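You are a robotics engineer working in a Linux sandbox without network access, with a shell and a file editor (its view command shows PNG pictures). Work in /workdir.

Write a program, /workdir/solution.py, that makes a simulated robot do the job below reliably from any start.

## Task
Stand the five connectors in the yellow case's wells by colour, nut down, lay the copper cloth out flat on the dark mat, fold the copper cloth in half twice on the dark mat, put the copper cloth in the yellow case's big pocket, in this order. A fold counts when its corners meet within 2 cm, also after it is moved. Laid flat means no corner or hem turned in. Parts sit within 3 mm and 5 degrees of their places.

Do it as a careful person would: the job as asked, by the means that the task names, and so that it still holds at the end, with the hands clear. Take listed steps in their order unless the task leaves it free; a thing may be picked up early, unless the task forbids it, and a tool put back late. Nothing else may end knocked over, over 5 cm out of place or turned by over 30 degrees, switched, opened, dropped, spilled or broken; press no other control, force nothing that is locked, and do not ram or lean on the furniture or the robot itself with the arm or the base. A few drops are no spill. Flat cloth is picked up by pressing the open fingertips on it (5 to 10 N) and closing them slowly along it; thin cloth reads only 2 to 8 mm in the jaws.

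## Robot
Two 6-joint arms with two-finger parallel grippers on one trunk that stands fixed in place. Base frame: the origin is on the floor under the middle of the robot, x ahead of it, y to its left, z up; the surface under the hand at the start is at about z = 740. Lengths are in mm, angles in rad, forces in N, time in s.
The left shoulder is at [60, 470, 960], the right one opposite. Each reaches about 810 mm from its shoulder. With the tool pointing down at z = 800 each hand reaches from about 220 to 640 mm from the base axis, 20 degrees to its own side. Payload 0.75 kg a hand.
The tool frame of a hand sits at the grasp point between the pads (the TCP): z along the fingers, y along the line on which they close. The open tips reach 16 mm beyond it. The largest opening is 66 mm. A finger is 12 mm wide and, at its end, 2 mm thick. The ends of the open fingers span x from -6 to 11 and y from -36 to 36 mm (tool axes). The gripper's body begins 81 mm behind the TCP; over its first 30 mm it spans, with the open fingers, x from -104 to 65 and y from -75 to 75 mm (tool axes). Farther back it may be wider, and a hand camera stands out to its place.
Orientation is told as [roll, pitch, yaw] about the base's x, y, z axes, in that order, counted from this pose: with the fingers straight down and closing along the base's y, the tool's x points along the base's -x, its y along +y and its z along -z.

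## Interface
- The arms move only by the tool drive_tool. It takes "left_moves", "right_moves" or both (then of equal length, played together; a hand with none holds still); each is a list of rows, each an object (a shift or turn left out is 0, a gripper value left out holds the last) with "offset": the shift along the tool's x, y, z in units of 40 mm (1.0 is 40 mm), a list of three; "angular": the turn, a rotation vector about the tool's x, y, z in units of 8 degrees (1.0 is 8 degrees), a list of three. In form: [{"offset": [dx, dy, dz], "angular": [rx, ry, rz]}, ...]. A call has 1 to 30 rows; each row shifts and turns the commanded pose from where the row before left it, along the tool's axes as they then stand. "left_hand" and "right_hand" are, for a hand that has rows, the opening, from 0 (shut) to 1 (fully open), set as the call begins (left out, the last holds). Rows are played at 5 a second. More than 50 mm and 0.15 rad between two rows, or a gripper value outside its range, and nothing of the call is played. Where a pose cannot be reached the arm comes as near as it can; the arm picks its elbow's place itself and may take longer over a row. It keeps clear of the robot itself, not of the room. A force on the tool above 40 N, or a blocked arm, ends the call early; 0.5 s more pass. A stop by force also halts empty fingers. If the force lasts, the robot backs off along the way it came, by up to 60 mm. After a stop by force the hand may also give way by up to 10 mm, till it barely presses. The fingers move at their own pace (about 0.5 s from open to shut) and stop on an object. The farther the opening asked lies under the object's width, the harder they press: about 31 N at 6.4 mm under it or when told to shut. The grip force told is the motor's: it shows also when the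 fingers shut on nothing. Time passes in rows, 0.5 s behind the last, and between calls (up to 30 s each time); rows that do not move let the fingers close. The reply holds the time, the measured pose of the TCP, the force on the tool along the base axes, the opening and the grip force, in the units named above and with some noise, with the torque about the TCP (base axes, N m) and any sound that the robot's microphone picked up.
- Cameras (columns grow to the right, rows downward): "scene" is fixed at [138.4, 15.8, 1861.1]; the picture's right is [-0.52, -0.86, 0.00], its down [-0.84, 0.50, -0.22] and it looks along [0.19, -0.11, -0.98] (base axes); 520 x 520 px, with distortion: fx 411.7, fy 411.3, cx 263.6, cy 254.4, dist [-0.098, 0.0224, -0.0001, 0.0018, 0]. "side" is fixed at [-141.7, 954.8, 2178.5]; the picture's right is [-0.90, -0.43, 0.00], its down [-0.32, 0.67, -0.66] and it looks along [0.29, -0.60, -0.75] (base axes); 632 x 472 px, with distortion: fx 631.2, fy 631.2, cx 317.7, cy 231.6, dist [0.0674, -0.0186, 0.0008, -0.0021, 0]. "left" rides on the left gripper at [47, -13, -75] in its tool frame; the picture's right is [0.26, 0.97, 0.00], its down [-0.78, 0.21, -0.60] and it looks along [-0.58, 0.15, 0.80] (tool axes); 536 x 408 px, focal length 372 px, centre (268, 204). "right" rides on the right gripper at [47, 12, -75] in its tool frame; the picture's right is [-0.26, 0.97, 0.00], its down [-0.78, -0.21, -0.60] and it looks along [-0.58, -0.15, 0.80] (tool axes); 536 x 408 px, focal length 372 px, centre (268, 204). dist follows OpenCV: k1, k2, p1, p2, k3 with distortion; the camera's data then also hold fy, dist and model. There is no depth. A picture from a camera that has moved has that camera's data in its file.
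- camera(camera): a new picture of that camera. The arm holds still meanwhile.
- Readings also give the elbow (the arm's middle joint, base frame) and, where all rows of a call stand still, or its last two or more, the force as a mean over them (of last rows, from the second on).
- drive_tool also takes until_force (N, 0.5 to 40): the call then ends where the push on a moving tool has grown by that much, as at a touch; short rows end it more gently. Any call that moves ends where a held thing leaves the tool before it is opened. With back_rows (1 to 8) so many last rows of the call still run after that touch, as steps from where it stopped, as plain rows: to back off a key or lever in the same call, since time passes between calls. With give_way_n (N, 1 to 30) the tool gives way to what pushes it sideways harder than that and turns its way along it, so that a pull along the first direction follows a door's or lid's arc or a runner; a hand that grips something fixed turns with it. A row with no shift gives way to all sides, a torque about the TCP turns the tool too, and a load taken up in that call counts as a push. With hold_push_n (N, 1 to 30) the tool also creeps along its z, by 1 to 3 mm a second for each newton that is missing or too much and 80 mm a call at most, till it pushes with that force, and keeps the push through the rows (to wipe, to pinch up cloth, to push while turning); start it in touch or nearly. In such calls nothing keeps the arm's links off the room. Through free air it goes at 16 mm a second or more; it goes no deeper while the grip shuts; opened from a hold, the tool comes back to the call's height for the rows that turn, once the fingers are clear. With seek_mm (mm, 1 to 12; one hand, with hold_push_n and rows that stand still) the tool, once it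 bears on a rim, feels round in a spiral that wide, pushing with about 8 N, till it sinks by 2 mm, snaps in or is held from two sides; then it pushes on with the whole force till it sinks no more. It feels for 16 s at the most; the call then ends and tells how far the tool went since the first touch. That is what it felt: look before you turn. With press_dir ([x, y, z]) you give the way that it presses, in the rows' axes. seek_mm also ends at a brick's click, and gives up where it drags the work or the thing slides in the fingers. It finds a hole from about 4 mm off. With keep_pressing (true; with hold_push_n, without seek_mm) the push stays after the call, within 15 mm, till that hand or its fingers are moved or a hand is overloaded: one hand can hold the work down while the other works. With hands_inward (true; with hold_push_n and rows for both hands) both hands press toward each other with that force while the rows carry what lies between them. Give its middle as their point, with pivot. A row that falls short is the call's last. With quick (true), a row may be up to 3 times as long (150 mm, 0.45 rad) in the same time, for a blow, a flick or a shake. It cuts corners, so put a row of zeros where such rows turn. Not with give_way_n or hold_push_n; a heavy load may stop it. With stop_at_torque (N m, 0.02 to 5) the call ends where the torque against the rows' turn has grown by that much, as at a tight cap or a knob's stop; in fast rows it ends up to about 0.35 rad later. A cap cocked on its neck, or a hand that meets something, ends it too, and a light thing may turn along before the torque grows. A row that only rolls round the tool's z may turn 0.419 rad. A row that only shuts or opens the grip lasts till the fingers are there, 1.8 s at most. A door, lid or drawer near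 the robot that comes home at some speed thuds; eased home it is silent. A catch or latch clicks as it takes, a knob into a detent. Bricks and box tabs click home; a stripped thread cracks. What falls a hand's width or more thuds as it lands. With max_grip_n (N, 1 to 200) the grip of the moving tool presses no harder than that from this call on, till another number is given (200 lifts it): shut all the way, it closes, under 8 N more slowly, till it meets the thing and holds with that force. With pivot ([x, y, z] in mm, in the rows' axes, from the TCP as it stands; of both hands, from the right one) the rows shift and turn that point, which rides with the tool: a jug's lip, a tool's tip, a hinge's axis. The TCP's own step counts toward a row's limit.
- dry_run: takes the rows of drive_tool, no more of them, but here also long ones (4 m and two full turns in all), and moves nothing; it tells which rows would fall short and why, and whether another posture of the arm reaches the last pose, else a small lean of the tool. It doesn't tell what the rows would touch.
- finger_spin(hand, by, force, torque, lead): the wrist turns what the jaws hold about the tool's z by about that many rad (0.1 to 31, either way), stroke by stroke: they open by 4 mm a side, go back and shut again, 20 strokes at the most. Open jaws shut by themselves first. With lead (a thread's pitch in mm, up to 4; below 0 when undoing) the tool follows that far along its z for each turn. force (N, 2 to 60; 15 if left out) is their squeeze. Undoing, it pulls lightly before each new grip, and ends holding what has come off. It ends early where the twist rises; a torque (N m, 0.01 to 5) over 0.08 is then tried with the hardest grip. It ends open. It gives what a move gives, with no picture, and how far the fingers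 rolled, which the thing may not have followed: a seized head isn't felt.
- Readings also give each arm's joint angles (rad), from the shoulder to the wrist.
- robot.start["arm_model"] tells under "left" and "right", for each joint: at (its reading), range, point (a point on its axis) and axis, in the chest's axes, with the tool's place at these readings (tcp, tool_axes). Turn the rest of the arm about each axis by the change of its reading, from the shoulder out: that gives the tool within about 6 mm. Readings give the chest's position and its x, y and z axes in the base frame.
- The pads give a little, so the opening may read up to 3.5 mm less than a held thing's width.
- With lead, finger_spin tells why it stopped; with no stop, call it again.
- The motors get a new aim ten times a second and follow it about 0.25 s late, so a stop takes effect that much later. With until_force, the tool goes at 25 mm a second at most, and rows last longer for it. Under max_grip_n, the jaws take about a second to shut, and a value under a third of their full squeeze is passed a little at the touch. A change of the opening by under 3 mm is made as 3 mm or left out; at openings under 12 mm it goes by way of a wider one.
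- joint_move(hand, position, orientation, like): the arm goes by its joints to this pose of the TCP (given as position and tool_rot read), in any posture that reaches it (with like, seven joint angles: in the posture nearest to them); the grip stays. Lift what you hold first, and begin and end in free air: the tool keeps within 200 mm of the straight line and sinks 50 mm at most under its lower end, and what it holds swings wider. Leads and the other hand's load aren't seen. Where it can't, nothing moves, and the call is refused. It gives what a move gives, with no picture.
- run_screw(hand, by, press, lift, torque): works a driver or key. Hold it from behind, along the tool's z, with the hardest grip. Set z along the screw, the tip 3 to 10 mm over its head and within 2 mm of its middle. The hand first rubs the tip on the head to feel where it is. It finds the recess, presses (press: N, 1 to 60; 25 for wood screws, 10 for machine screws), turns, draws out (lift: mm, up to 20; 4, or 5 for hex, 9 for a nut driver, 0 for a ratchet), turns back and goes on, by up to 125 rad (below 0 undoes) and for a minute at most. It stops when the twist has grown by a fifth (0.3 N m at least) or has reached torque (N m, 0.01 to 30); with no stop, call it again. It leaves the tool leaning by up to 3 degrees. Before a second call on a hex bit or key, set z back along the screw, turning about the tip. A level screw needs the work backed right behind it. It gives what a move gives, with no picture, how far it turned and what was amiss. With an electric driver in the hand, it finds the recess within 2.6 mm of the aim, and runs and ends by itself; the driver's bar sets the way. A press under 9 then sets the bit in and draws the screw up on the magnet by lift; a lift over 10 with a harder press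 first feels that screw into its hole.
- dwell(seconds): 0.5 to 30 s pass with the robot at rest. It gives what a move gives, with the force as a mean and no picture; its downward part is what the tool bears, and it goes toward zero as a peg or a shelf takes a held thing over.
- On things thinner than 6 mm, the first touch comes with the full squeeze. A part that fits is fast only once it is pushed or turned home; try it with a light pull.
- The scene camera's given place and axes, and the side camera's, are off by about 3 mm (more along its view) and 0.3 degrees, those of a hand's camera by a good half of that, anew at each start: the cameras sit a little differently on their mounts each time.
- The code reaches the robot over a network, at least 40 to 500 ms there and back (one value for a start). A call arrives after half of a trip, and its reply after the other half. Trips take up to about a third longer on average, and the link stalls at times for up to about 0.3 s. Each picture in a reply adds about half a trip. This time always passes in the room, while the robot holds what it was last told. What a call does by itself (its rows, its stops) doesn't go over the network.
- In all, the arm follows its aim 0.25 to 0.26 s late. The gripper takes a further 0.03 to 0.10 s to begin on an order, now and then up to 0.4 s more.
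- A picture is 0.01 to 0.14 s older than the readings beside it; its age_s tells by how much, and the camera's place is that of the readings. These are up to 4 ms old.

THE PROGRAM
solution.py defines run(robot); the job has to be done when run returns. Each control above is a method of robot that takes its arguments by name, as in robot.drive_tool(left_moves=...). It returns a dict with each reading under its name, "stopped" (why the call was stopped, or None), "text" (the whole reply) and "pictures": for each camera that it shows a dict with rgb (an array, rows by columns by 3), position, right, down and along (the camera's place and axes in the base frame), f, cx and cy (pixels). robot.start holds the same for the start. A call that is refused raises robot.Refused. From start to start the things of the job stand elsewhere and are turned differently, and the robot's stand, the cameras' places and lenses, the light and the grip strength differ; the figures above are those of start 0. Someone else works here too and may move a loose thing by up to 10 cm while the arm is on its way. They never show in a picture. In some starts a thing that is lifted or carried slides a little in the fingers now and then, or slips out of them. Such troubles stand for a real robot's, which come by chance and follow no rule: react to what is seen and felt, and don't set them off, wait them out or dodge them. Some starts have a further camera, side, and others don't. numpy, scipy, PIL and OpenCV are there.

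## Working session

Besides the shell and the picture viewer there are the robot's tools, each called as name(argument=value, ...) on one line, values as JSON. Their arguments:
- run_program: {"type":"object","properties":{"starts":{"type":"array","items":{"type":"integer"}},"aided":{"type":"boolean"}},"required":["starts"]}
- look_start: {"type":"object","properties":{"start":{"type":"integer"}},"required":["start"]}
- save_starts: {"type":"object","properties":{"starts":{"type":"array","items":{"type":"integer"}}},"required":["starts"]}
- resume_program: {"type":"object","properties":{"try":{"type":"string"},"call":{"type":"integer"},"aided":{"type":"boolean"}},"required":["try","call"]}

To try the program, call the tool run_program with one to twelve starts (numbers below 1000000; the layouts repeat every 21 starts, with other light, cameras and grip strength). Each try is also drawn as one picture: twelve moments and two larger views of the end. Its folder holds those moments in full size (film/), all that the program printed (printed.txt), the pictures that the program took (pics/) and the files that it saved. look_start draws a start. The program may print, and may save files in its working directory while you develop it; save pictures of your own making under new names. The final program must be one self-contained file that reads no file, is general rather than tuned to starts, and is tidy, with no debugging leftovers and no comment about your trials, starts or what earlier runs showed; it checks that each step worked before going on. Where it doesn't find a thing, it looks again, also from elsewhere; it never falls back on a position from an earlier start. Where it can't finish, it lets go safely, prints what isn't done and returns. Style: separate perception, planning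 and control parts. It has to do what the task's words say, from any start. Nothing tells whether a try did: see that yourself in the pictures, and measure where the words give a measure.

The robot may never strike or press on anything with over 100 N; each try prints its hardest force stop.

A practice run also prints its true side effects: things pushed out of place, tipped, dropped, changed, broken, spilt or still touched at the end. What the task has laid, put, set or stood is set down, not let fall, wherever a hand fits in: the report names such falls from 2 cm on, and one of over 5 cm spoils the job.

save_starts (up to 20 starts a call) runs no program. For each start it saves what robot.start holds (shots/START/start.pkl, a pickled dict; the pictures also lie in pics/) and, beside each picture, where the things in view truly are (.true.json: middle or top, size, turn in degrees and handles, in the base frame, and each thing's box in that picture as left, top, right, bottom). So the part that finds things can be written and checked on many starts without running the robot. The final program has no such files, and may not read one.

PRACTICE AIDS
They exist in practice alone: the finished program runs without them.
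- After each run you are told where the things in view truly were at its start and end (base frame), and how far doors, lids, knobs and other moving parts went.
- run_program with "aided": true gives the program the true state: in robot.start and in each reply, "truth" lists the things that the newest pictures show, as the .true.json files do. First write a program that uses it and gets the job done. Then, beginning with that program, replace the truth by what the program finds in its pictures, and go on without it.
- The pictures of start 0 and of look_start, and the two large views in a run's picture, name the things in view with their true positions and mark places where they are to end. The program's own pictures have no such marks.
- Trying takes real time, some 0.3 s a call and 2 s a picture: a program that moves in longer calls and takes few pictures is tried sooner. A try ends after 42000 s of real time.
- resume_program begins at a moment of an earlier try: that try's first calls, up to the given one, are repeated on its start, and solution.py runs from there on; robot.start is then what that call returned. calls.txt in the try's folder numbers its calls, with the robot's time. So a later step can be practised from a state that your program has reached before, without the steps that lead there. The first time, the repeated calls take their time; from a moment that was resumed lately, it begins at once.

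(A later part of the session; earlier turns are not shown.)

```bash
cd /workdir; cat dev/c6.py dev/c5.py dev/e31.py dev/e34.py dev/harness.py dev/build.py
```

```text
def hem_near(view, spot, z, slack=25):
    runs, across = np.arange(-slack, slack, 0.5), np.arange(-14, 14.1, 2)
    grid = spot.xy + runs[None, :, None] * spot.outward + across[:, None, None] * left_of(spot.outward)
    ends = [runs[line > 0].max() for line in copper_map(view, grid, z) if line.any()]
    return spot.shifted(np.median(ends) * spot.outward) if len(ends) > 5 and np.median(ends) < slack - 2 else None

class Halving(Folding):
    GAP=42; PEEL=16; BITE=4
    def tuck_pose(self, hand, hem, inside, lean):
        return pinch_pose(self.arms[hand], Tip(hem.xy - inside * hem.outward, left_of(hem.outward)), self.floor(hand, hem.xy), 0, 0, lean)

    def find_hems(self, hems, leans):
        self.hover({hand: backed(self.tuck_pose(hand, hem, 0, leans[hand]), 42) for hand, hem in hems.items()})
        found = {hand: hem_near(self.rig.look(hand), hem, self.floor(hand)) or hem for hand, hem in hems.items()}
        print('   hems', *[I(found[h].xy-hems[h].xy) for h in hems])
        return found

    def peel(self, hand, hem, lean):
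        p = self.tuck_pose(hand, hem, 9, lean)
        self.rig.descend({hand: p}, [30, 20], backed)
        self.touch_down({hand: p}, self.GAP, 5)
        step = self.rig.tool(hand)[:3, :3].T @ at_height(-hem.outward, 0.0)
        self.rig.look(hand); a=self.tips(hand)
        self.rig.drive({hand: [np.r_[0, 0, 0, step * s] for s in [4] + [1.6] * int(self.PEEL / 1.6) + [0]]}, hold_push_n=5)
        self.rig.look(hand); print('   peeled',I(self.tips(hand)-a))
        self.move([self.lift_off([hand], 25)], pace=12)

    def tuck(self, hems, insides, leans, push=5):
        poses = {hand: self.tuck_pose(hand, hem, insides[hand], leans[hand]) for hand, hem in hems.items()}
        self.rig.descend(poses, [30, 20], backed)
        self.touch_down(poses, self.GAP, push); trace(self,'down',list(hems))
        self.held.update({hand: Hold(self.rig.pose(hand), self.GAP, hems[hand]) for hand in hems})
        shut = dict.fromkeys(hems, 0)
        self.rig.still(hems, int(self.GAP / 2 / SLOW_JAW_STEP) + 4, gaps=shut, hold_push_n=push, max_grip_n=SLOW_GRIP)
        self.rig.still(hems, 2, gaps=shut, hold_push_n=push, max_grip_n=FIRM_GRIP)
        trace(self,'shut',list(hems))

    def drape(self, ends, trailing, tilts):
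        starts = {hand: self.tips(hand)[:2] for hand in ends}; turns = dict.fromkeys(ends, 0.0)
        def station(places, height, share):
            return self.station(places, height, turns, {hand: self.held[hand].lean + share * tilts[hand] * trailing for hand in ends})
        def over(run, height, share=0.0): return station({hand: xy + run * trailing for hand, xy in ends.items()}, height, share)
        self.carry([self.lift_off(ends, 20), station(starts, 175, 0), over(235, 170)], pace=16, rest=3)
        self.rig.look('scene'); tell(self.job,'hang'); side(self)
        self.carry([over(200, 140), over(140, 115), over(70, 72, .3), over(15, 30, .8)], pace=16)
        self.rig.look('left'); tell(self.job,'low')
        self.release(over(0, 12, 1.0))

    def halve(self, shape):
        near_right, far_right, far_left, near_left = shape.frame()
        a, b = (near_left + far_left) / 2, (near_right + far_right) / 2
        leans = dict.fromkeys(HANDS, 0.0)
        hems = self.find_hems({'left': Tip(a, a - b), 'right': Tip(b, b - a)}, leans)
        self.tuck(hems, dict.fromkeys(HANDS, 10), leans)
        half = norm(self.tips('left') - self.tips('right')) / 2 + 1; y = cloth_place(self.job.mat)[1]
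        self.drape({hand: np.array([326, y + SIDE[hand] * half]) for hand in HANDS}, np.array([1., 0]), dict.fromkeys(HANDS, .4))

    def quarter(self, shape):
        near_right, far_right, far_left, near_left = shape.frame()
        a, b = (near_left + near_right) / 2, (far_left + far_right) / 2
        leans = {'left': .63, 'right': .12}
        hem = self.find_hems({'right': Tip(b, b - a)}, leans)['right']
        self.peel('right', hem, leans['right'])
        hems = self.find_hems({'left': Tip(a, a - b), 'right': hem}, leans)
        self.tuck(hems, {'left': 7, 'right': self.BITE}, leans)
        span = norm(self.tips('left') - self.tips('right')) + 1
        self.drape({'left': np.array([325, -130]), 'right': np.array([325 + span, -130])}, np.array([0., 1]), {'left': .2, 'right': .4})
def side(self):
    try: self.rig.look('side')
    except Exception: pass
for n,s in (('halve','F1'),('quarter','F2')): _wrap(Halving,n,short=s)

def I(a): return str(np.rint(a).astype(int).tolist()).replace(' ','')
def _fmt(a):
    if isinstance(a,Tip): return 'Tip(%s,%d,f%.0f)'%(I(a.xy),heading(a.outward)/DEG,a.flaw)
    if isinstance(a,dict): return '{'+' '.join(k[0]+':'+_fmt(v) for k,v in a.items())+'}'
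    if isinstance(a,(Shape,list)): return ''
    if isinstance(a,np.ndarray): return I(a)
    return '%.2f'%a if isinstance(a,float) else str(a)
SUM=[]; TRACE=[False]
def _wrap(cls,name,after=None,short=None,before=None):
    f=getattr(cls,name)
    def g(self,*a,**k):
        if short: print('[%d] %s'%(NCALL[0],name.upper()),*[_fmt(x) for x in a]); SUM.append(short)
        if before: before(self,*a,**k)
        try: r=f(self,*a,**k)
        except Setback as e:
            if short: print('   SETBACK',e); SUM.append('!')
            raise
        if after: after(self,r,*a,**k)
        return r
    setattr(cls,name,g)
def corners_now(job):
    t=cloth_truth(job)
    return np.array(t['own_corners'],float) if t else None
def _shape(self,shape):
    t=cloth_truth(self.job); F=shape.frame(); ends=shape.ends()
    c=np.array(t['own_corners']) if t else np.zeros((4,3))
    print('[%d] SHAPE %.3f/%s'%(NCALL[0],shape.share,t and t['lies_open']),'len %.0f h %.0f'%(norm(ends[0].xy-ends[1].xy),shape.apex(ends)[1]),'true',I(c))
    if shape.share>.68 or isinstance(self,Folding): print('      frame',I(F),I(side_lengths(F)),[_fmt(d) for d in shape.dents(6)])
    SUM.append('%d'%(100*t['lies_open']) if t else '?')
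    if isinstance(self,Folding) and t:
        D=norm(c[:,None]-c[None]); Dxy=norm(c[:,None,:2]-c[None,:,:2])
        if t['lies_open']>.4: m=lambda D:np.sort(D,1)[:,1].max()
        else: m=lambda D:D.max()
        print('      MEET xy %.0f xyz %.0f'%(m(Dxy),m(D))); SUM.append('(%.0f/%.0f)'%(m(Dxy),m(D)))
def trace(self,tag,hands=HANDS):
    "true corners in each hand's hold axes: outward, left, height over the mat (from the fingertips in xy)"
    c=None
    for h in hands:
        self.rig.look(h); c2=corners_now(self.job); c=c if c2 is None else c2; VIEWS[-1].update(tag=tag,stage=[s for s in ['D']+SUM if s[0] in 'DSLBFWT'][-1],held={k:dict(v.__dict__) for k,v in self.held.items()},targets={k:(v.xy,v.outward) for k,v in getattr(self,'targets',{}).items()})
    if c is None: print('   [%d] %s no truth'%(NCALL[0],tag)); return
    out=[]
    for h in hands:
        tp=self.tips(h); d=norm(c-tp); k=np.argsort(d); T=self.rig.tool(h)
        out.append('%s g%.1f at%s %s'%(h[0],self.rig.gap(h),I(tp-(0,0,742)),' '.join('%d%s'%(j,I(c[j]-tp)) for j in sorted(k) if d[j]<75)))
    print('   [%d] %s'%(NCALL[0],tag),' | '.join(out))
def _touch(self,r,poses,gap,push):
    print('   touch %d'%gap,*['%s miss%s at%s yaw %.0f lean %.0f'%(h[0],I((self.rig.pose(h)-p)[:3]),I(self.tips(h)[:2]),p[3]/DEG,norm(p[4:])/DEG) for h,p in poses.items()])
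    if TRACE[0]: trace(self,'down',list(poses))
def _shut(self,r,hands,push):
    if TRACE[0]: trace(self,'shut',hands)
    else: print('   gaps',[self.rig.gap(h) for h in hands])
def _take(self,r,*a,**k): print('   took',_fmt(r))

CUR=[None]
def _postrelease(self,r,poses,*a,**k):
    CUR[0]=None
    if TRACE[0]: self.rig.still(poses,1,gaps=dict.fromkeys(poses,66)); trace(self,'away',list(poses))
_still=Rig.still
def still(self,hands,count,gaps=None,**o):
    if TRACE[0] and gaps and CUR[0]: trace(CUR[0],'low',list(hands))
    return _still(self,hands,count,gaps,**o)
Rig.still=still
def _cur(self,*a,**k):
    CUR[0]=self
    if hasattr(self,'targets'): print('   targets',_fmt(self.targets))
def _smooth(self,r,hand,tip): _postrelease(self,r,[hand])
def _loc(self,r,spots,poses): print('   located',*['%s%s rise %.0f'%(h[0],I(r[h].xy-spots[h].xy),r[h].rise) for h in r])
def _sight(self,r,hand,tip,slack): print('   sight',hand[0],r and I(r.xy-tip.xy))
_wrap(Handling,'release',_postrelease,before=_cur); _wrap(Folding,'smooth_down',_smooth,before=_cur)
_wrap(Handling,'locate',_loc); _wrap(Folding,'sight',_sight)
_wrap(Handling,'shape',_shape); _wrap(Handling,'touch_down',_touch); _wrap(Handling,'shut',_shut); _wrap(Handling,'take',_take)
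for n,s in (('draw_out','D'),('lay_triangle','S'),('lay_by_edge','L'),('brush','B')): _wrap(Spreading,n,short=s)
for n,s in (('fold_once','F1'),('fold_again','F2'),('stow','W'),('tow','T')): _wrap(Folding,n,short=s)

def experiment(job):
    global FIRM_GRIP
    try:
        rng=np.random.default_rng(int(1e3*np.abs(job.rig.readings['left_wrist_force']).sum()+1e4*np.abs(job.rig.readings['right_wrist_force']).sum()))
        if not STATES: job.survey()
        print('mat',job.mat,'case',job.case)
        S=Spreading(job); S.MOST_STEPS=4; S.MOST_DENT=16; F=Folding(job)
        FIRM_GRIP=float(rng.choice([25,10])); S.WIPE=int(rng.integers(2)); SUM.append('g%dw%d'%(FIRM_GRIP,S.WIPE)); print('p'+SUM[-1]+'h')
        try: shape=S.run()
        except Setback as e:
            shape=S.shape()
            if shape.share<.9: raise
        TRACE[0]=True
        F.fold_once(shape); shape=F.shape()
        if shape.frame()[0][1]<-180: F.tow(shape,-150-shape.frame()[0][1]); shape=F.shape()
        F.fold_again(shape); shape=F.shape(); F.stow(shape); F.shape()
    finally: builtins.print(*SUM)
def experiment(job):
    try:
        F=Halving(job); shape=F.shape()
        F.halve(shape); shape=F.shape(); F.quarter(shape); shape=F.shape()
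    finally: builtins.print(*SUM)


# ---- development harness
import pickle, base64, zlib, traceback
np.set_printoptions(suppress=True, precision=2, linewidth=200)
import builtins, io
OUT = []
def print(*a):
    f = io.StringIO(); builtins.print(*a, file=f); OUT.append(f.getvalue())
VIEWS = []; NCALL = [0]; CHECK = {}
_call, _look = Rig.call, Rig.look
def call(self, control, **a):
    r = _call(self, control, **a); NCALL[0] += 1
    if r.get("stopped"): print("  [%d] stopped:" % NCALL[0], r["stopped"])
    odd = [l for l in r.get("text", "").split("\n") if l != "taken" and not any(l.startswith(k) for k in ("clock", "left_", "right_", "chest", "left joints allow", "right joints allow"))]
    if odd: print("  [%d] text:" % NCALL[0], odd)
    snapshot(); return r
def look(self, camera):
    v = _look(self, camera)
    VIEWS.append(dict(call=NCALL[0], camera=camera, frame=v.frame, tool=v.tool, joints=v.joints, tone=v.tone, gap=getattr(v, 'gap', None), truth=self.readings.get("truth"),
                      poses={h: self.pose(h) for h in HANDS}, gaps={h: self.gap(h) for h in HANDS}))
    return v
Rig.call, Rig.look = call, look
JOB = [None]; FROM = [None]
def snapshot():
    j = JOB[0]
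    if j is None: return
    r = j.rig
    CHECK[NCALL[0]] = pickle.dumps(dict(job={k: v for k, v in j.__dict__.items() if isinstance(v, (np.ndarray, int, float, str, bool, tuple, type(None)))},
        rig={k: v for k, v in r.__dict__.items() if k not in ("robot", "arms", "aims")}, errors={h: r.arms[h].errors for h in HANDS}))
def cloth_truth(j):
    for t in j.rig.readings.get("truth") or []:
        if t["name"] == "copper cloth": return t
def tell(j, tag=""):
    t = cloth_truth(j)
    print("[%d] %s" % (NCALL[0], tag), "t=%.0f" % j.rig.readings["clock"], "gaps", j.rig.gap("left"), j.rig.gap("right"),
          t and (np.array(t["own_corners"]).astype(int).tolist(), t["lies_open"], t["top_z"]))
class _Start:
    def __init__(s, r): s.start = r
def run(robot):
    if STATES:
        sts = [(k, pickle.loads(zlib.decompress(base64.b64decode(v)))) for k, v in STATES.items()]
        key, st = min(sts, key=lambda s: abs(s[1]["rig"]["readings"]["clock"] - robot.start["clock"]) + 50 * np.abs(np.subtract(s[1]["rig"]["readings"]["left_joint angles"], robot.start["left_joint angles"])).sum())
        STATE_CALL = key[1]; FROM[0] = key; print("resumed", key, st["rig"]["readings"]["clock"], robot.start["clock"])
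        job = Job(_Start(st["rig"]["readings"])); job.rig.robot = robot
        job.__dict__.update(st["job"]); job.rig.__dict__.update(st["rig"]); NCALL[0] = STATE_CALL
        for h in HANDS: job.rig.arms[h].errors = st["errors"][h]
    else:
        job = Job(robot)
    JOB[0] = job
    try:
        experiment(job)
    except Exception:
        builtins.print('EXCEPTION')
        print("".join(l for l in traceback.format_exc().splitlines(True) if "^^" not in l and "~~" not in l)[-600:])
    finally:
        pickle.dump(dict(views=VIEWS, check=CHECK), open("log.pkl", "wb"))
        open("log.txt", "w").write("".join(OUT))
import sys,glob,pickle,base64,zlib
# build.py a.py,b.py [run call]...
src=''.join(open(f).read() for f in sorted(glob.glob('/workdir/src/*.py')))
if len(sys.argv)>1:
    st={}
    for run,c in zip(sys.argv[2::2],sys.argv[3::2]):
        st[run,int(c)]=base64.b64encode(zlib.compress(pickle.load(open(f'/workdir/runs/{run}/log.pkl','rb'))['check'][int(c)])).decode()
    src+=open('/workdir/dev/harness.py').read()+f'\nSTATES={st!r}\n'+''.join(open(f).read() for f in sys.argv[1].split(','))
compile(src,'solution.py','exec')
open('/workdir/solution.py','w').write(src)
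```

```bash
cd /workdir; cat src/10_geometry.py src/20_vision.py
```

```text
"""Packs a range test kit: five connectors into their wells, then the copper cloth,
spread out and folded twice on the mat, into the big pocket.

Parts: geometry, perception, planning, control, and the job that ties them together.
Lengths are in mm, angles in rad. A pose is [x, y, z, yaw, lean_x, lean_y]: the place of
the TCP, the heading of the hand, and the way and angle by which the fingers lean.
"""
import itertools

import cv2
import numpy as np
from scipy import ndimage
from scipy.optimize import least_squares
from scipy.spatial.transform import Rotation

# ======================================================================================
# Geometry
# ======================================================================================

HANDS = ("left", "right")
UP = np.array([0.0, 0.0, 1.0])
FINGERS_DOWN = np.diag([-1.0, 1.0, -1.0])
TIP = 16.0
FINGER_HALF = 6.0
FULL_GAP = 66.0
DEG = np.pi / 180

TABLE_Z = 740.0
MAT_Z = 742.0
MAT_HALF = 205.0
CASE_HALF = np.array([145.0, 113.0])
CASE_RIM_Z = 774.0
POCKET_MIDDLE = np.array([30.5, 0.0])
POCKET_HALF = np.array([111.5, 110.0])
POCKET_Z = 744.0
RING_Z = 772.7
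RING_OUTER = 17.5
RING_INNER = 12.3
WELL_FLOOR_Z = 750.0
CLOTH_SIDE = 320.0
WELLS = {"green": (-113.1, -87.05), "white": (-113.1, -43.95), "blue": (-113.1, 3.1),
         "orange": (-113.1, 44.15), "red": (-113.1, 85.15)}
SQUARE = np.array([[-1.0, -1.0], [1.0, -1.0], [1.0, 1.0], [-1.0, 1.0]])


def norm(v):
    return np.linalg.norm(v, axis=-1)


def unit(v):
    v = np.asarray(v, float)
    return v / np.maximum(norm(v), 1e-9)[..., None]


def wrap(angle, period=2 * np.pi):
    return (angle + period / 2) % period - period / 2


def heading(v):
    return np.arctan2(v[1], v[0])


def way(angle):
    return np.array([np.cos(angle), np.sin(angle)])


def left_of(v):
    return np.stack([-v[..., 1], v[..., 0]], -1)


def mirrored(v, normal):
    return v - 2 * (v @ normal) * normal


def turned(v, angle):
    return np.cos(angle) * v + np.sin(angle) * left_of(v)


def at_height(xy, z):
    xy = np.asarray(xy, float)[..., :2]
    return np.concatenate([xy, np.broadcast_to(z, xy.shape[:-1])[..., None]], -1)


def placed(place, points):
    """Points of a thing that stands at place = [x, y, yaw], in the base frame."""
    c, s = way(place[2])
    out = np.array(points, float)
    out[..., :2] = out[..., :2] @ np.array([[c, s], [-s, c]]) + place[:2]
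    return out


def unplaced(place, points):
    c, s = way(place[2])
    return (np.asarray(points, float)[..., :2] - place[:2]) @ np.array([[c, -s], [s, c]])


def turn(rotvec):
    return cv2.Rodrigues(np.asarray(rotvec, float))[0]


def rotvec_of(matrix):
    return Rotation.from_matrix(matrix).as_rotvec()


def frame(rotation, origin):
    out = np.eye(4)
    out[:3, :3], out[:3, 3] = rotation, origin
    return out


def twist(x):
    return frame(turn(x[:3]), x[3:6])


def moved(transform, points):
    return np.asarray(points, float) @ transform[:3, :3].T + transform[:3, 3]


def pose(xy, z, yaw=0.0, lean=(0.0, 0.0)):
    return np.array([xy[0], xy[1], z, yaw, lean[0], lean[1]], float)


def raised(p, dz):
    return p + np.array([0, 0, dz, 0, 0, 0])


def frame_of(p):
    return frame(turn([p[5], -p[4], 0.0]) @ turn(p[3] * UP) @ FINGERS_DOWN, p[:3])


def pose_of(transform, near_yaw):
    fingers = transform[:3, 2]
    lean = unit(fingers[:2]) * np.arccos(np.clip(-fingers[2], -1, 1))
    upright = turn([-lean[1], lean[0], 0.0]) @ transform[:3, :3]
    yaw = near_yaw + wrap(heading(-upright[:2, 0]) - near_yaw)
    return pose(transform[:2, 3], transform[2, 3], yaw, lean)


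def backed(p, distance):
    """The pose drawn back along its fingers."""
    return np.r_[p[:3] - distance * frame_of(p)[:3, 2], p[3:]]


def by_tips(p):
    """The pose that puts the fingertips, not the TCP, at the place of p."""
    return backed(p, TIP)


def support_z(xy, mat, case):
    """The height of what a small thing would rest on there."""
    on_case = unplaced(case, xy)
    if (np.abs(on_case - POCKET_MIDDLE) < POCKET_HALF).all():
        return POCKET_Z
    if (np.abs(on_case) < CASE_HALF).all():
        return RING_Z
    return MAT_Z if (np.abs(unplaced(mat, xy)) < MAT_HALF).all() else TABLE_Z


def most_lean_ahead(tips, yaw):
    """How far the fingers may lean along x there before the gripper nears the robot's plate."""
    return (tips[0] - 244 - 13 * abs(np.sin(yaw)) + 0.6 * max(0.0, tips[2] - 765)) / 103


class Setback(Exception):
    """A step did not work out; the job looks again and decides how to go on."""


class Arm:
    """Kinematics of one arm, and the errors by which it differs from its readings.

    errors: six joint offsets, a shift of the shoulder, a twist of the camera on its mount.
    """

    JOINTS = [0, 1, 3, 4, 5, 6]
    ERROR_SPREAD = np.array([0.03, 0.02, 0.02, 0.06, 0.04, 0.06, 8, 8, 6,
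                             0.004, 0.004, 0.004, 2, 2, 2])

    def __init__(self, model, chest):
        def pick(key):
            return np.array(model[key], float)[self.JOINTS]

        self.zero, self.limits = pick("at"), pick("range")
        self.axes, self.points = unit(pick("axis")), pick("point") + chest
        axes = Rotation.from_matrix(np.array(model["tool_axes"]).T).as_matrix()
        self.tool = frame(axes, np.array(model["tcp"]) + chest)
        self.shoulder = self.points[1]
        self.hand_length = norm(self.points[4] - self.tool[:3, 3])
        self.span = norm(self.points[2] - self.points[1]) + norm(self.points[4] - self.points[2])
        self.roll_sign = np.sign(self.axes[5] @ self.tool[:3, 2])
        self.errors = np.zeros(15)

    def chain(self, q):
        """Tool frame at the joint angles q, and the joints' axes and points there."""
        rotation, shift = np.eye(3), np.zeros(3)
        axes, points = np.empty((6, 3)), np.empty((6, 3))
        for j in range(6):
            axes[j], points[j] = rotation @ self.axes[j], rotation @ self.points[j] + shift
            rotation = rotation @ turn(self.axes[j] * (q[j] - self.zero[j]))
            shift = points[j] - rotation @ self.points[j]
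        return frame(rotation, shift) @ self.tool, axes, points

    def correction(self, q, errors=None):
        """Takes a frame on the hand from where it is read to where it truly is."""
        errors = self.errors if errors is None else errors
        out = self.chain(q + errors[:6])[0] @ np.linalg.inv(self.chain(q)[0])
        out[:3, 3] += errors[6:9]
        return out

    def true_camera(self, q, read_frame, errors=None):
        errors = self.errors if errors is None else errors
        return self.correction(q, errors) @ read_frame @ twist(errors[9:])

    def bearing(self, xy):
        return heading(np.asarray(xy)[:2] - self.shoulder[:2])

    def joints_for(self, p, margin=0.06):
        """Joint readings at which the tool truly has the pose p; None if out of reach."""
        goal = frame_of(p)
        goal[:3, 3] -= self.errors[6:9]
        wrist = goal[:3, 3] - self.hand_length * goal[:3, 2]
        if norm(wrist - self.shoulder) > self.span - 40 * margin - 1:
            return None
        bearing = self.bearing(wrist)
        q = np.array([bearing * self.axes[0, 2], 0.1, 1.7, 0.0, 1.2,
                      wrap(bearing - p[3]) * self.roll_sign])
        for _ in range(40):
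            now, axes, points = self.chain(q)
            miss = np.r_[(goal[:3, 3] - now[:3, 3]) / 300, rotvec_of(goal[:3, :3] @ now[:3, :3].T)]
            if norm(miss) < 2e-4:
                q = q - self.errors[:6]
                inside = (q > self.limits[:, 0] + margin) & (q < self.limits[:, 1] - margin)
                return q if inside.all() and q[4] > 0.12 else None
            jacobian = np.vstack([np.cross(axes, now[:3, 3] - points).T / 300, axes.T])
            step = np.linalg.solve(jacobian.T @ jacobian + 1e-5 * np.eye(6), jacobian.T @ miss)
            q = q + step * min(1.0, 0.5 / np.abs(step).max())
        return None

    def slack(self, p):
        """How much farther the arm could stretch in that pose."""
        return self.span - norm(moved(frame_of(p), -self.hand_length * UP) - self.errors[6:9] - self.shoulder)

    def takes(self, p):
        """Whether the arm has the pose with room to spare, off the robot's own plate and with the wrist bent."""
        tips = moved(frame_of(p), TIP * UP)
        if self.slack(p) < 14 or p[4] > most_lean_ahead(tips, p[3]) + 1e-6:
            return False
        q = self.joints_for(p)
        return q is not None and q[4] > 0.22 and abs(q[3]) < 1.5

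    def reaching(self, xy, z, yaw, lean=(0.0, 0.0)):
        """A pose with the fingertips there, as near to that yaw and lean as the arm allows."""
        bearing = self.bearing(xy)
        for turn_share, lean_share in itertools.product((1.0, 0.8, 0.5, 0.0), np.linspace(1, 0, 13)):
            facing = bearing + turn_share * (yaw - bearing)
            for more in np.arange(0, 1.35, 0.03):
                leaning = lean_share * np.asarray(lean) + more * way(bearing)
                leaning[0] = min(leaning[0], most_lean_ahead(at_height(xy, z), facing))
                p = by_tips(pose(xy, z, facing, leaning))
                if self.takes(p):
                    return p
                if self.slack(p) > 60:
                    break
        raise Setback("a place is out of reach")


# ======================================================================================
# Perception: pictures, colours and the landmarks (mat and case)
# ======================================================================================

SLATE, WOOD, YELLOW, RED, ORANGE, BLUE, GREEN, COPPER, WHITE, DARK, UNSEEN = range(11)
SLATE_CHROMA = (-0.10, -0.10)
# What the labels look like, as log(red / green) and log(green / blue).
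SAMPLES = [(SLATE, SLATE_CHROMA), (WOOD, (0.27, 0.42)), (COPPER, (0.50, 0.48)),
           (YELLOW, (0.24, 1.25)), (YELLOW, (0.22, 1.9)), (RED, (1.30, 0.05)), (RED, (1.35, 0.6)),
           (ORANGE, (0.78, 0.95)), (ORANGE, (0.8, 1.4)), (ORANGE, (0.85, 2.0)),
           (BLUE, (-0.70, -0.70)), (BLUE, (-0.35, -0.62)), (GREEN, (-0.95, 0.55)), (GREEN, (-0.6, 1.0))]
LEAST_CONTRAST = 0.15
COLOUR = {"green": GREEN, "white": WHITE, "blue": BLUE, "orange": ORANGE, "red": RED}


def any_of(*labels):
    return sum(1 << k for k in labels)


def none_of(*labels):
    return any_of(*range(UNSEEN)) & ~any_of(*labels)


class View:
    """A picture with its camera. tone is the colour cast and the mat's brightness in it."""

    def __init__(self, picture, tone=None):
        self.rgb = picture["rgb"].astype(np.float32)
        self.logs = np.log(cv2.GaussianBlur(self.rgb, (0, 0), 0.7) + 4)
        self.focal = np.array([picture["f"], picture.get("fy", picture["f"])])
        self.centre = np.array([picture["cx"], picture["cy"]]) - 0.5
        self.lens = np.array(picture.get("dist", np.zeros(5)), float)
        axes = np.array([picture["right"], picture["down"], picture["along"]]).T
        self.read_frame = frame(Rotation.from_matrix(axes).as_matrix(), picture["position"])
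        self.frame = self.read_frame
        self.joints = self.tool = None
        self.set_tone((0.0, 0.0, 65.0) if tone is None else tone)

    def set_tone(self, tone):
        self.tone = tone
        logs = self.logs
        self.chroma = logs[..., :2] - logs[..., 1:] - np.float32(tone[:2])
        self.light = (np.exp(logs.max(-1)) - 4) / np.float32(tone[2])
        a, b = self.chroma[..., 0], self.chroma[..., 1]
        nearest = np.argmin([(a - p) ** 2 + (b - q) ** 2 for _, (p, q) in SAMPLES], 0)
        labels = np.array([label for label, _ in SAMPLES], np.uint8)[nearest]
        labels[(labels == SLATE) & (self.light > 1.6)] = WHITE
        labels[self.light < np.where(np.isin(labels, (RED, BLUE, GREEN)), 0.35, 0.56)] = DARK
        self.labels = labels

    @property
    def eye(self):
        return self.frame[:3, 3]

    def project(self, points, camera=None):
        camera = self.frame if camera is None else camera
        local = (np.asarray(points, float) - camera[:3, 3]) @ camera[:3, :3]
        flat = np.clip(local[..., :2] / np.maximum(local[..., 2:], 1e-3), -3, 3)
        if self.lens.any():
            k1, k2, p1, p2, k3 = self.lens
            x, y = flat[..., 0], flat[..., 1]
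            r = np.minimum(x * x + y * y, 1.2)
            gain = 1 + r * (k1 + r * (k2 + r * k3))
            flat = np.stack([x * gain + 2 * p1 * x * y + p2 * (r + 2 * x * x),
                             y * gain + 2 * p2 * x * y + p1 * (r + 2 * y * y)], -1)
        return flat * self.focal + self.centre

    def rays(self, pixels):
        flat = (np.asarray(pixels, float) - self.centre) / self.focal
        if self.lens.any() and flat.size:
            flat = cv2.undistortPoints(flat.reshape(-1, 1, 2), np.eye(3), self.lens).reshape(flat.shape)
        return at_height(flat, 1.0) @ self.frame[:3, :3].T

    def on_plane(self, pixels, z):
        rays = self.rays(pixels)
        return self.eye + rays * ((z - self.eye[2]) / np.minimum(rays[..., 2:], -1e-3))

    def pick(self, image, pixels, outside):
        """Values of an image of this view at the nearest pixels."""
        rows, columns = image.shape[:2]
        x, y = np.rint(pixels[..., 0]).astype(int), np.rint(pixels[..., 1]).astype(int)
        values = image[np.clip(y, 0, rows - 1), np.clip(x, 0, columns - 1)]
        values[(x < 0) | (x >= columns) | (y < 0) | (y >= rows)] = outside
        return values

    def shows(self, pixels, label_sets):
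        return (label_sets >> self.pick(self.labels, pixels, UNSEEN).astype(int)) & 1 > 0

    def contrast(self, pixels, others):
        return norm(self.pick(self.logs, pixels, 0) - self.pick(self.logs, others, 0))

    def sample(self, image, pixels):
        return cv2.remap(image, pixels.astype(np.float32), None, cv2.INTER_LINEAR,
                         borderMode=cv2.BORDER_REPLICATE)

    def tone_on(self, mat):
        """Colour cast and brightness as the mat shows them; None if too little of it shows."""
        grid = np.mgrid[-170:171:10, -170:171:10].reshape(2, -1).T
        pixels = self.project(at_height(placed(mat, grid), MAT_Z))
        pixels = pixels[self.shows(pixels, any_of(SLATE))]
        if len(pixels) < 150:
            return None
        cast = np.median(self.pick(self.chroma, pixels, 0), 0) - SLATE_CHROMA + self.tone[:2]
        return (*cast, np.percentile(self.pick(self.light, pixels, 0), 65) * self.tone[2])


class Outline:
    """Points on edges, with the ways outward and along, and the colours on either side."""

    def __init__(self, points, outward, along, inside, outside, rim=False):
        self.points, self.outward, self.along = points, outward, along
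        self.inside, self.outside, self.rim = (np.broadcast_to(part, len(points))
                                               for part in (inside, outside, rim))

    @staticmethod
    def level(points, outward, *sides):
        return Outline(points, at_height(outward, 0.0), at_height(left_of(outward), 0.0), *sides)

    @staticmethod
    def box(half, z, count, *sides):
        along = np.linspace(0.04, 0.96, count)[:, None]
        corners = SQUARE * half
        ends = list(zip(corners, np.roll(corners, -1, 0)))
        points = np.vstack([a + along * (b - a) for a, b in ends])
        outward = np.repeat([-left_of(unit(b - a)) for a, b in ends], count, 0)
        return Outline.level(at_height(points, z), outward, *sides)

    @staticmethod
    def circle(middle, radius, z, count, *sides):
        outward = way(np.arange(count) * 2 * np.pi / count).T
        return Outline.level(at_height(np.array(middle) + radius * outward, z), outward, *sides)

    def parts(self):
        return self.points, self.outward, self.along, self.inside, self.outside, self.rim

    def __add__(self, other):
        return Outline(*(np.concatenate(pair) for pair in zip(self.parts(), other.parts())))

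    def __getitem__(self, which):
        return Outline(*(part[which] for part in self.parts()))

    def moved(self, transform):
        rotation = transform[:3, :3].T
        return Outline(moved(transform, self.points), self.outward @ rotation, self.along @ rotation,
                       *self.parts()[3:])

    def at(self, place):
        return self.moved(twist(np.r_[0, 0, place[2], place[:2], 0]))

    def usable(self, view):
        """False where a rim's own wall shows behind it, or a point lies behind the camera."""
        to_eye = view.eye - self.points
        facing = (to_eye * self.outward).sum(1) > -5
        return ~(self.rim & facing) & (to_eye @ view.frame[:3, 2] < -20)

    def in_view(self, view, camera=None):
        """Pixels of the points, and the outward normals in the picture."""
        pixels = view.project(self.points, camera)
        along = view.project(self.points + self.along, camera) - pixels
        outward = view.project(self.points + self.outward, camera) - pixels
        normals = left_of(unit(along))
        return pixels, normals * np.sign((normals * outward).sum(1))[:, None]

    def find(self, view, reach, camera=None):
        """Searches across each edge. Gives which were found, their pixels and their normals."""
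        pixels, normals = self.in_view(view, camera)
        steps = np.arange(-reach - 3, reach + 3.01, 0.5)
        line = pixels[:, None] + steps[None, :, None] * normals[:, None]
        colours = view.sample(view.rgb, line)
        slope = np.pad(norm(colours[:, 2:] - colours[:, :-2]), ((0, 0), (1, 1)))
        fits = np.pad(view.shows(line, self.inside[:, None])[:, :-10]
                      & view.shows(line, self.outside[:, None])[:, 10:], ((0, 0), (5, 5)))
        nearest = steps[np.where(fits, np.abs(steps), np.inf).argmin(1)]
        peak = np.where(fits & (np.abs(steps - nearest[:, None]) < 4), slope, -1).argmax(1)
        window = np.clip(peak, 3, len(steps) - 4)[:, None] + np.arange(-3, 4)
        weights = np.take_along_axis(slope, window, 1)
        weights = np.maximum(weights - 0.3 * weights[:, 3:4], 0) + 1e-9
        shift = (weights * steps[window]).sum(1) / weights.sum(1)
        pixels = pixels + shift[:, None] * normals
        sharp = view.contrast(pixels - 2 * normals, pixels + 2 * normals) > LEAST_CONTRAST
        return fits.any(1) & sharp & self.usable(view), pixels, normals

    def agreeing(self, view):
        """Which of the points lie on an edge with their colours."""
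        found, pixels, _ = self.find(view, 3)
        return found & (norm(pixels - view.project(self.points)) < 1.6)

    def shares(self, view, shifts, width):
        """For each shift, the share of points that then have their colours width mm to either side."""
        inner, outer = (view.project(self.points + side * self.outward + shifts[:, None])
                        for side in (-width, width))
        fits = view.shows(inner, self.inside) & view.shows(outer, self.outside)
        return (fits & (view.contrast(inner, outer) > 1.5 * LEAST_CONTRAST) & self.usable(view)).mean(1)

    def best_shift(self, view, reach, step):
        """The level shift under which most points find their colours, and their share."""
        shifts = at_height(np.mgrid[-reach:reach + 0.1:step, -reach:reach + 0.1:step].reshape(2, -1).T, 0.0)
        shares = self.shares(view, shifts, step)
        return shifts[(shares - 1e-4 * norm(shifts)).argmax()], shares.max()


def case_outline():
    outline = Outline.box(CASE_HALF, CASE_RIM_Z, 30, any_of(YELLOW), any_of(WOOD, SLATE), True)
    for name, middle in WELLS.items():
        ring, foam = any_of(COLOUR[name]), any_of(SLATE, DARK)
        outline += Outline.circle(middle, RING_OUTER, RING_Z, 20, ring, foam)
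        outline += Outline.circle(middle, RING_INNER, RING_Z, 12, foam, ring)
    return outline


MAT_OUTLINE = Outline.box(MAT_HALF, MAT_Z, 40, any_of(SLATE), any_of(WOOD))
CASE_OUTLINE = case_outline()


def fit_outline(view, model, start, spread, reaches):
    """Fits x so that model(x) = (outline, camera frame) lies on the picture's edges.

    Gives x and the matches (which points, their pixels, their normals), or None.
    """
    x = np.array(start, float)
    for reach in reaches:
        outline, camera = model(x)
        found, pixels, normals = outline.find(view, reach, camera)
        if found.sum() < 15:
            return None
        slack = reach / 5

        def misses(y):
            outline, camera = model(y)
            off = view.project(outline.points[found], camera) - pixels[found]
            off = (off * normals[found]).sum(1) / slack
            return np.r_[0.5 * np.sign(off) * np.sqrt(np.log1p(off ** 2)), (y - start) / spread]

        x = least_squares(misses, x, x_scale=spread, max_nfev=15).x
    return x, (found, pixels[found], normals[found])


def best_camera_turn(view, outline, reach):
    """The turn of the camera, within reach, under which most of the outline finds its colours."""
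    outline = outline[outline.usable(view)]
    pixels, normals = outline.in_view(view)
    rays = [view.rays(pixels + side * 5 * normals) for side in (-1, 1)]
    tilts = np.arange(-reach, reach + 1e-6, 0.9 * DEG)
    best, best_score = np.zeros(3), -np.inf
    for rotvec in itertools.product(tilts, tilts, np.linspace(-reach, reach, 5) * 0.6):
        camera = view.frame @ frame(turn(rotvec), np.zeros(3))
        inner, outer = (view.project(view.eye + 100 * r, camera) for r in rays)
        score = (view.shows(inner, outline.inside) & view.shows(outer, outline.outside)).sum()
        if score - 40 * norm(rotvec) > best_score:
            best, best_score = np.array(rotvec), score - 40 * norm(rotvec)
    return best


def match_landmarks(view, outline, doubt):
    """Finds the landmarks' edges in a picture whose camera is known to within doubt (rad)."""
    start = np.r_[best_camera_turn(view, outline, doubt), 0, 0, 0]
    spread = np.array([0.05, 0.05, 0.05, 10, 10, 10])
    fit = fit_outline(view, lambda x: (outline, view.frame @ twist(x)), start, spread,
                      (20, 10, 5, 3))
    return fit and fit[1]


class Plan:
    """A grid of square cells on the table, for maps seen from above."""

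    def __init__(self, low, high, cell):
        self.low, self.cell = np.array(low, float), cell
        xs, ys = (np.arange(a, b, cell) for a, b in zip(low, high))
        self.xy = np.stack(np.meshgrid(xs, ys), -1)
        self.shape = self.xy.shape[:2]

    def to_cells(self, xy):
        return (np.asarray(xy, float)[..., :2] - self.low) / self.cell

    def to_xy(self, cells):
        return np.asarray(cells, float) * self.cell + self.low

    def holds(self, xy):
        cells = self.to_cells(xy)
        return ((cells >= 0) & (cells <= np.array(self.shape[::-1]) - 1)).all(-1)

    def labels(self, view, z):
        return view.pick(view.labels, view.project(at_height(self.xy, z)), UNSEEN)


BENCH = Plan((100, -850), (900, 750), 5.0)


def best_place(layers, yaws):
    """Where a pattern fits the bench best. Each layer is (map, points, weight)."""
    best, best_score, radius = None, -np.inf, 70
    for yaw in yaws:
        score = np.zeros(BENCH.shape, np.float32)
        for image, points, weight in layers:
            cells = np.rint(placed(np.r_[0, 0, yaw], points) / BENCH.cell).astype(int) + radius
            kernel = np.zeros((2 * radius + 1,) * 2, np.float32)
            np.add.at(kernel, (cells[:, 1], cells[:, 0]), weight / len(points))
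            score += cv2.filter2D(image.astype(np.float32), -1, kernel, borderType=cv2.BORDER_CONSTANT)
        if score.max() > best_score:
            best, best_score = np.r_[BENCH.xy.reshape(-1, 2)[score.argmax()], yaw], score.max()
    return best, best_score


def filled_box(half, middle=(0, 0)):
    return np.mgrid[-half[0]:half[0]:5, -half[1]:half[1]:5].reshape(2, -1).T + 2.5 + middle


def refine_place(view, outline, place, reaches=(6, 4, 2.5)):
    fit = fit_outline(view, lambda x: (outline.at(x), view.frame), place,
                      np.array([20, 20, 0.1]), reaches)
    return fit and fit[0]


def find_mat(view):
    labels = BENCH.labels(view, MAT_Z)
    border = Outline.box(MAT_HALF + 8, MAT_Z, 80, 0, 0).points[:, :2]
    inner = filled_box((MAT_HALF, MAT_HALF))
    place, score = best_place([(labels == SLATE, inner, 1.0), (labels == WOOD, inner, -3.0),
                               (labels == WOOD, border, 1.0)], np.arange(-45, 45, 3) * DEG)
    return refine_place(view, MAT_OUTLINE, place) if score > 0.8 else None


def find_case(view):
    labels = BENCH.labels(view, RING_Z)
    layers = [(labels == YELLOW, filled_box(POCKET_HALF, POCKET_MIDDLE), 1.0),
              (labels == WOOD, filled_box(CASE_HALF), -2.0),
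              (labels == YELLOW, filled_box((25, 105), (-113, 0)), -0.5)]
    for name, middle in WELLS.items():
        ring = Outline.circle(middle, 15, 0, 16, 0, 0).points[:, :2]
        layers.append((labels == COLOUR[name], ring, 0.15))
    place, score = best_place(layers, np.arange(-180, 180, 6) * DEG)
    return refine_place(view, CASE_OUTLINE, place) if score > 0.5 else None


def case_near(view, guess):
    """The case's place from a close look at its wells; None if it isn't near the guess."""
    shift, _ = CASE_OUTLINE.at(guess).best_shift(view, 12, 1.5)
    fit = fit_outline(view, lambda x: (CASE_OUTLINE.at(x), view.frame), guess + shift,
                      np.array([20, 20, 0.03]), (10, 5, 3))
    if fit and (CASE_OUTLINE.at(fit[0]).agreeing(view) & ~CASE_OUTLINE.rim).sum() >= 16:
        return fit[0]
    return None


class Survey:
    """Fits the arms' errors, the scene camera's and the landmarks' places to all pictures."""

    def __init__(self, arms, mat, case):
        self.arms, self.mat, self.case = arms, mat, case
        self.scene_twist = np.zeros(6)
        self.records = []

    def outline(self, mat=None, case=None):
        return (MAT_OUTLINE.at(self.mat if mat is None else mat)
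                + CASE_OUTLINE.at(self.case if case is None else case))

    def add(self, camera, view, doubt):
        matches = match_landmarks(view, self.outline(), doubt)
        if matches:
            self.records.append((camera, view, matches))
        return bool(matches)

    def solve(self):
        spread = np.r_[Arm.ERROR_SPREAD, Arm.ERROR_SPREAD, 0.005, 0.005, 0.005, 3, 3, 6,
                       [300, 300, 1] * 2]
        prior = np.r_[np.zeros(36), self.mat, self.case]
        now = np.r_[self.arms["left"].errors, self.arms["right"].errors, self.scene_twist,
                    self.mat, self.case]
        own = {"left": np.arange(15), "right": np.arange(15, 30), "scene": np.arange(30, 36)}

        def misses(record, x):
            camera, view, (found, pixels, normals) = record
            if camera == "scene":
                where = view.read_frame @ twist(x[own[camera]])
            else:
                where = self.arms[camera].true_camera(view.joints, view.read_frame, x[own[camera]])
            points = np.vstack([placed(x[36:39], MAT_OUTLINE.points), placed(x[39:], CASE_OUTLINE.points)])
            return ((view.project(points[found], where) - pixels) * normals).sum(1)

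        for slack in (8.0, 3.0, 1.0, 1.0):
            normal, gradient = np.eye(42), (now - prior) / spread
            for record in self.records:
                miss = misses(record, now)
                free = np.r_[own[record[0]], 36:42]
                jacobian = np.zeros((len(miss), 42))
                for k in free:
                    jacobian[:, k] = (misses(record, now + 1e-4 * spread * np.eye(42)[k]) - miss) / 1e-4
                weights = 0.2 / (1 + (miss / slack) ** 2)
                normal += jacobian.T @ (weights[:, None] * jacobian)
                gradient += jacobian.T @ (weights * miss)
            now = now - spread * np.linalg.solve(normal, gradient)
        self.arms["left"].errors, self.arms["right"].errors = now[:15], now[15:30]
        self.scene_twist, self.mat, self.case = now[30:36], now[36:39], now[39:]
        return [float(np.median(np.abs(misses(record, now)))) for record in self.records]
```

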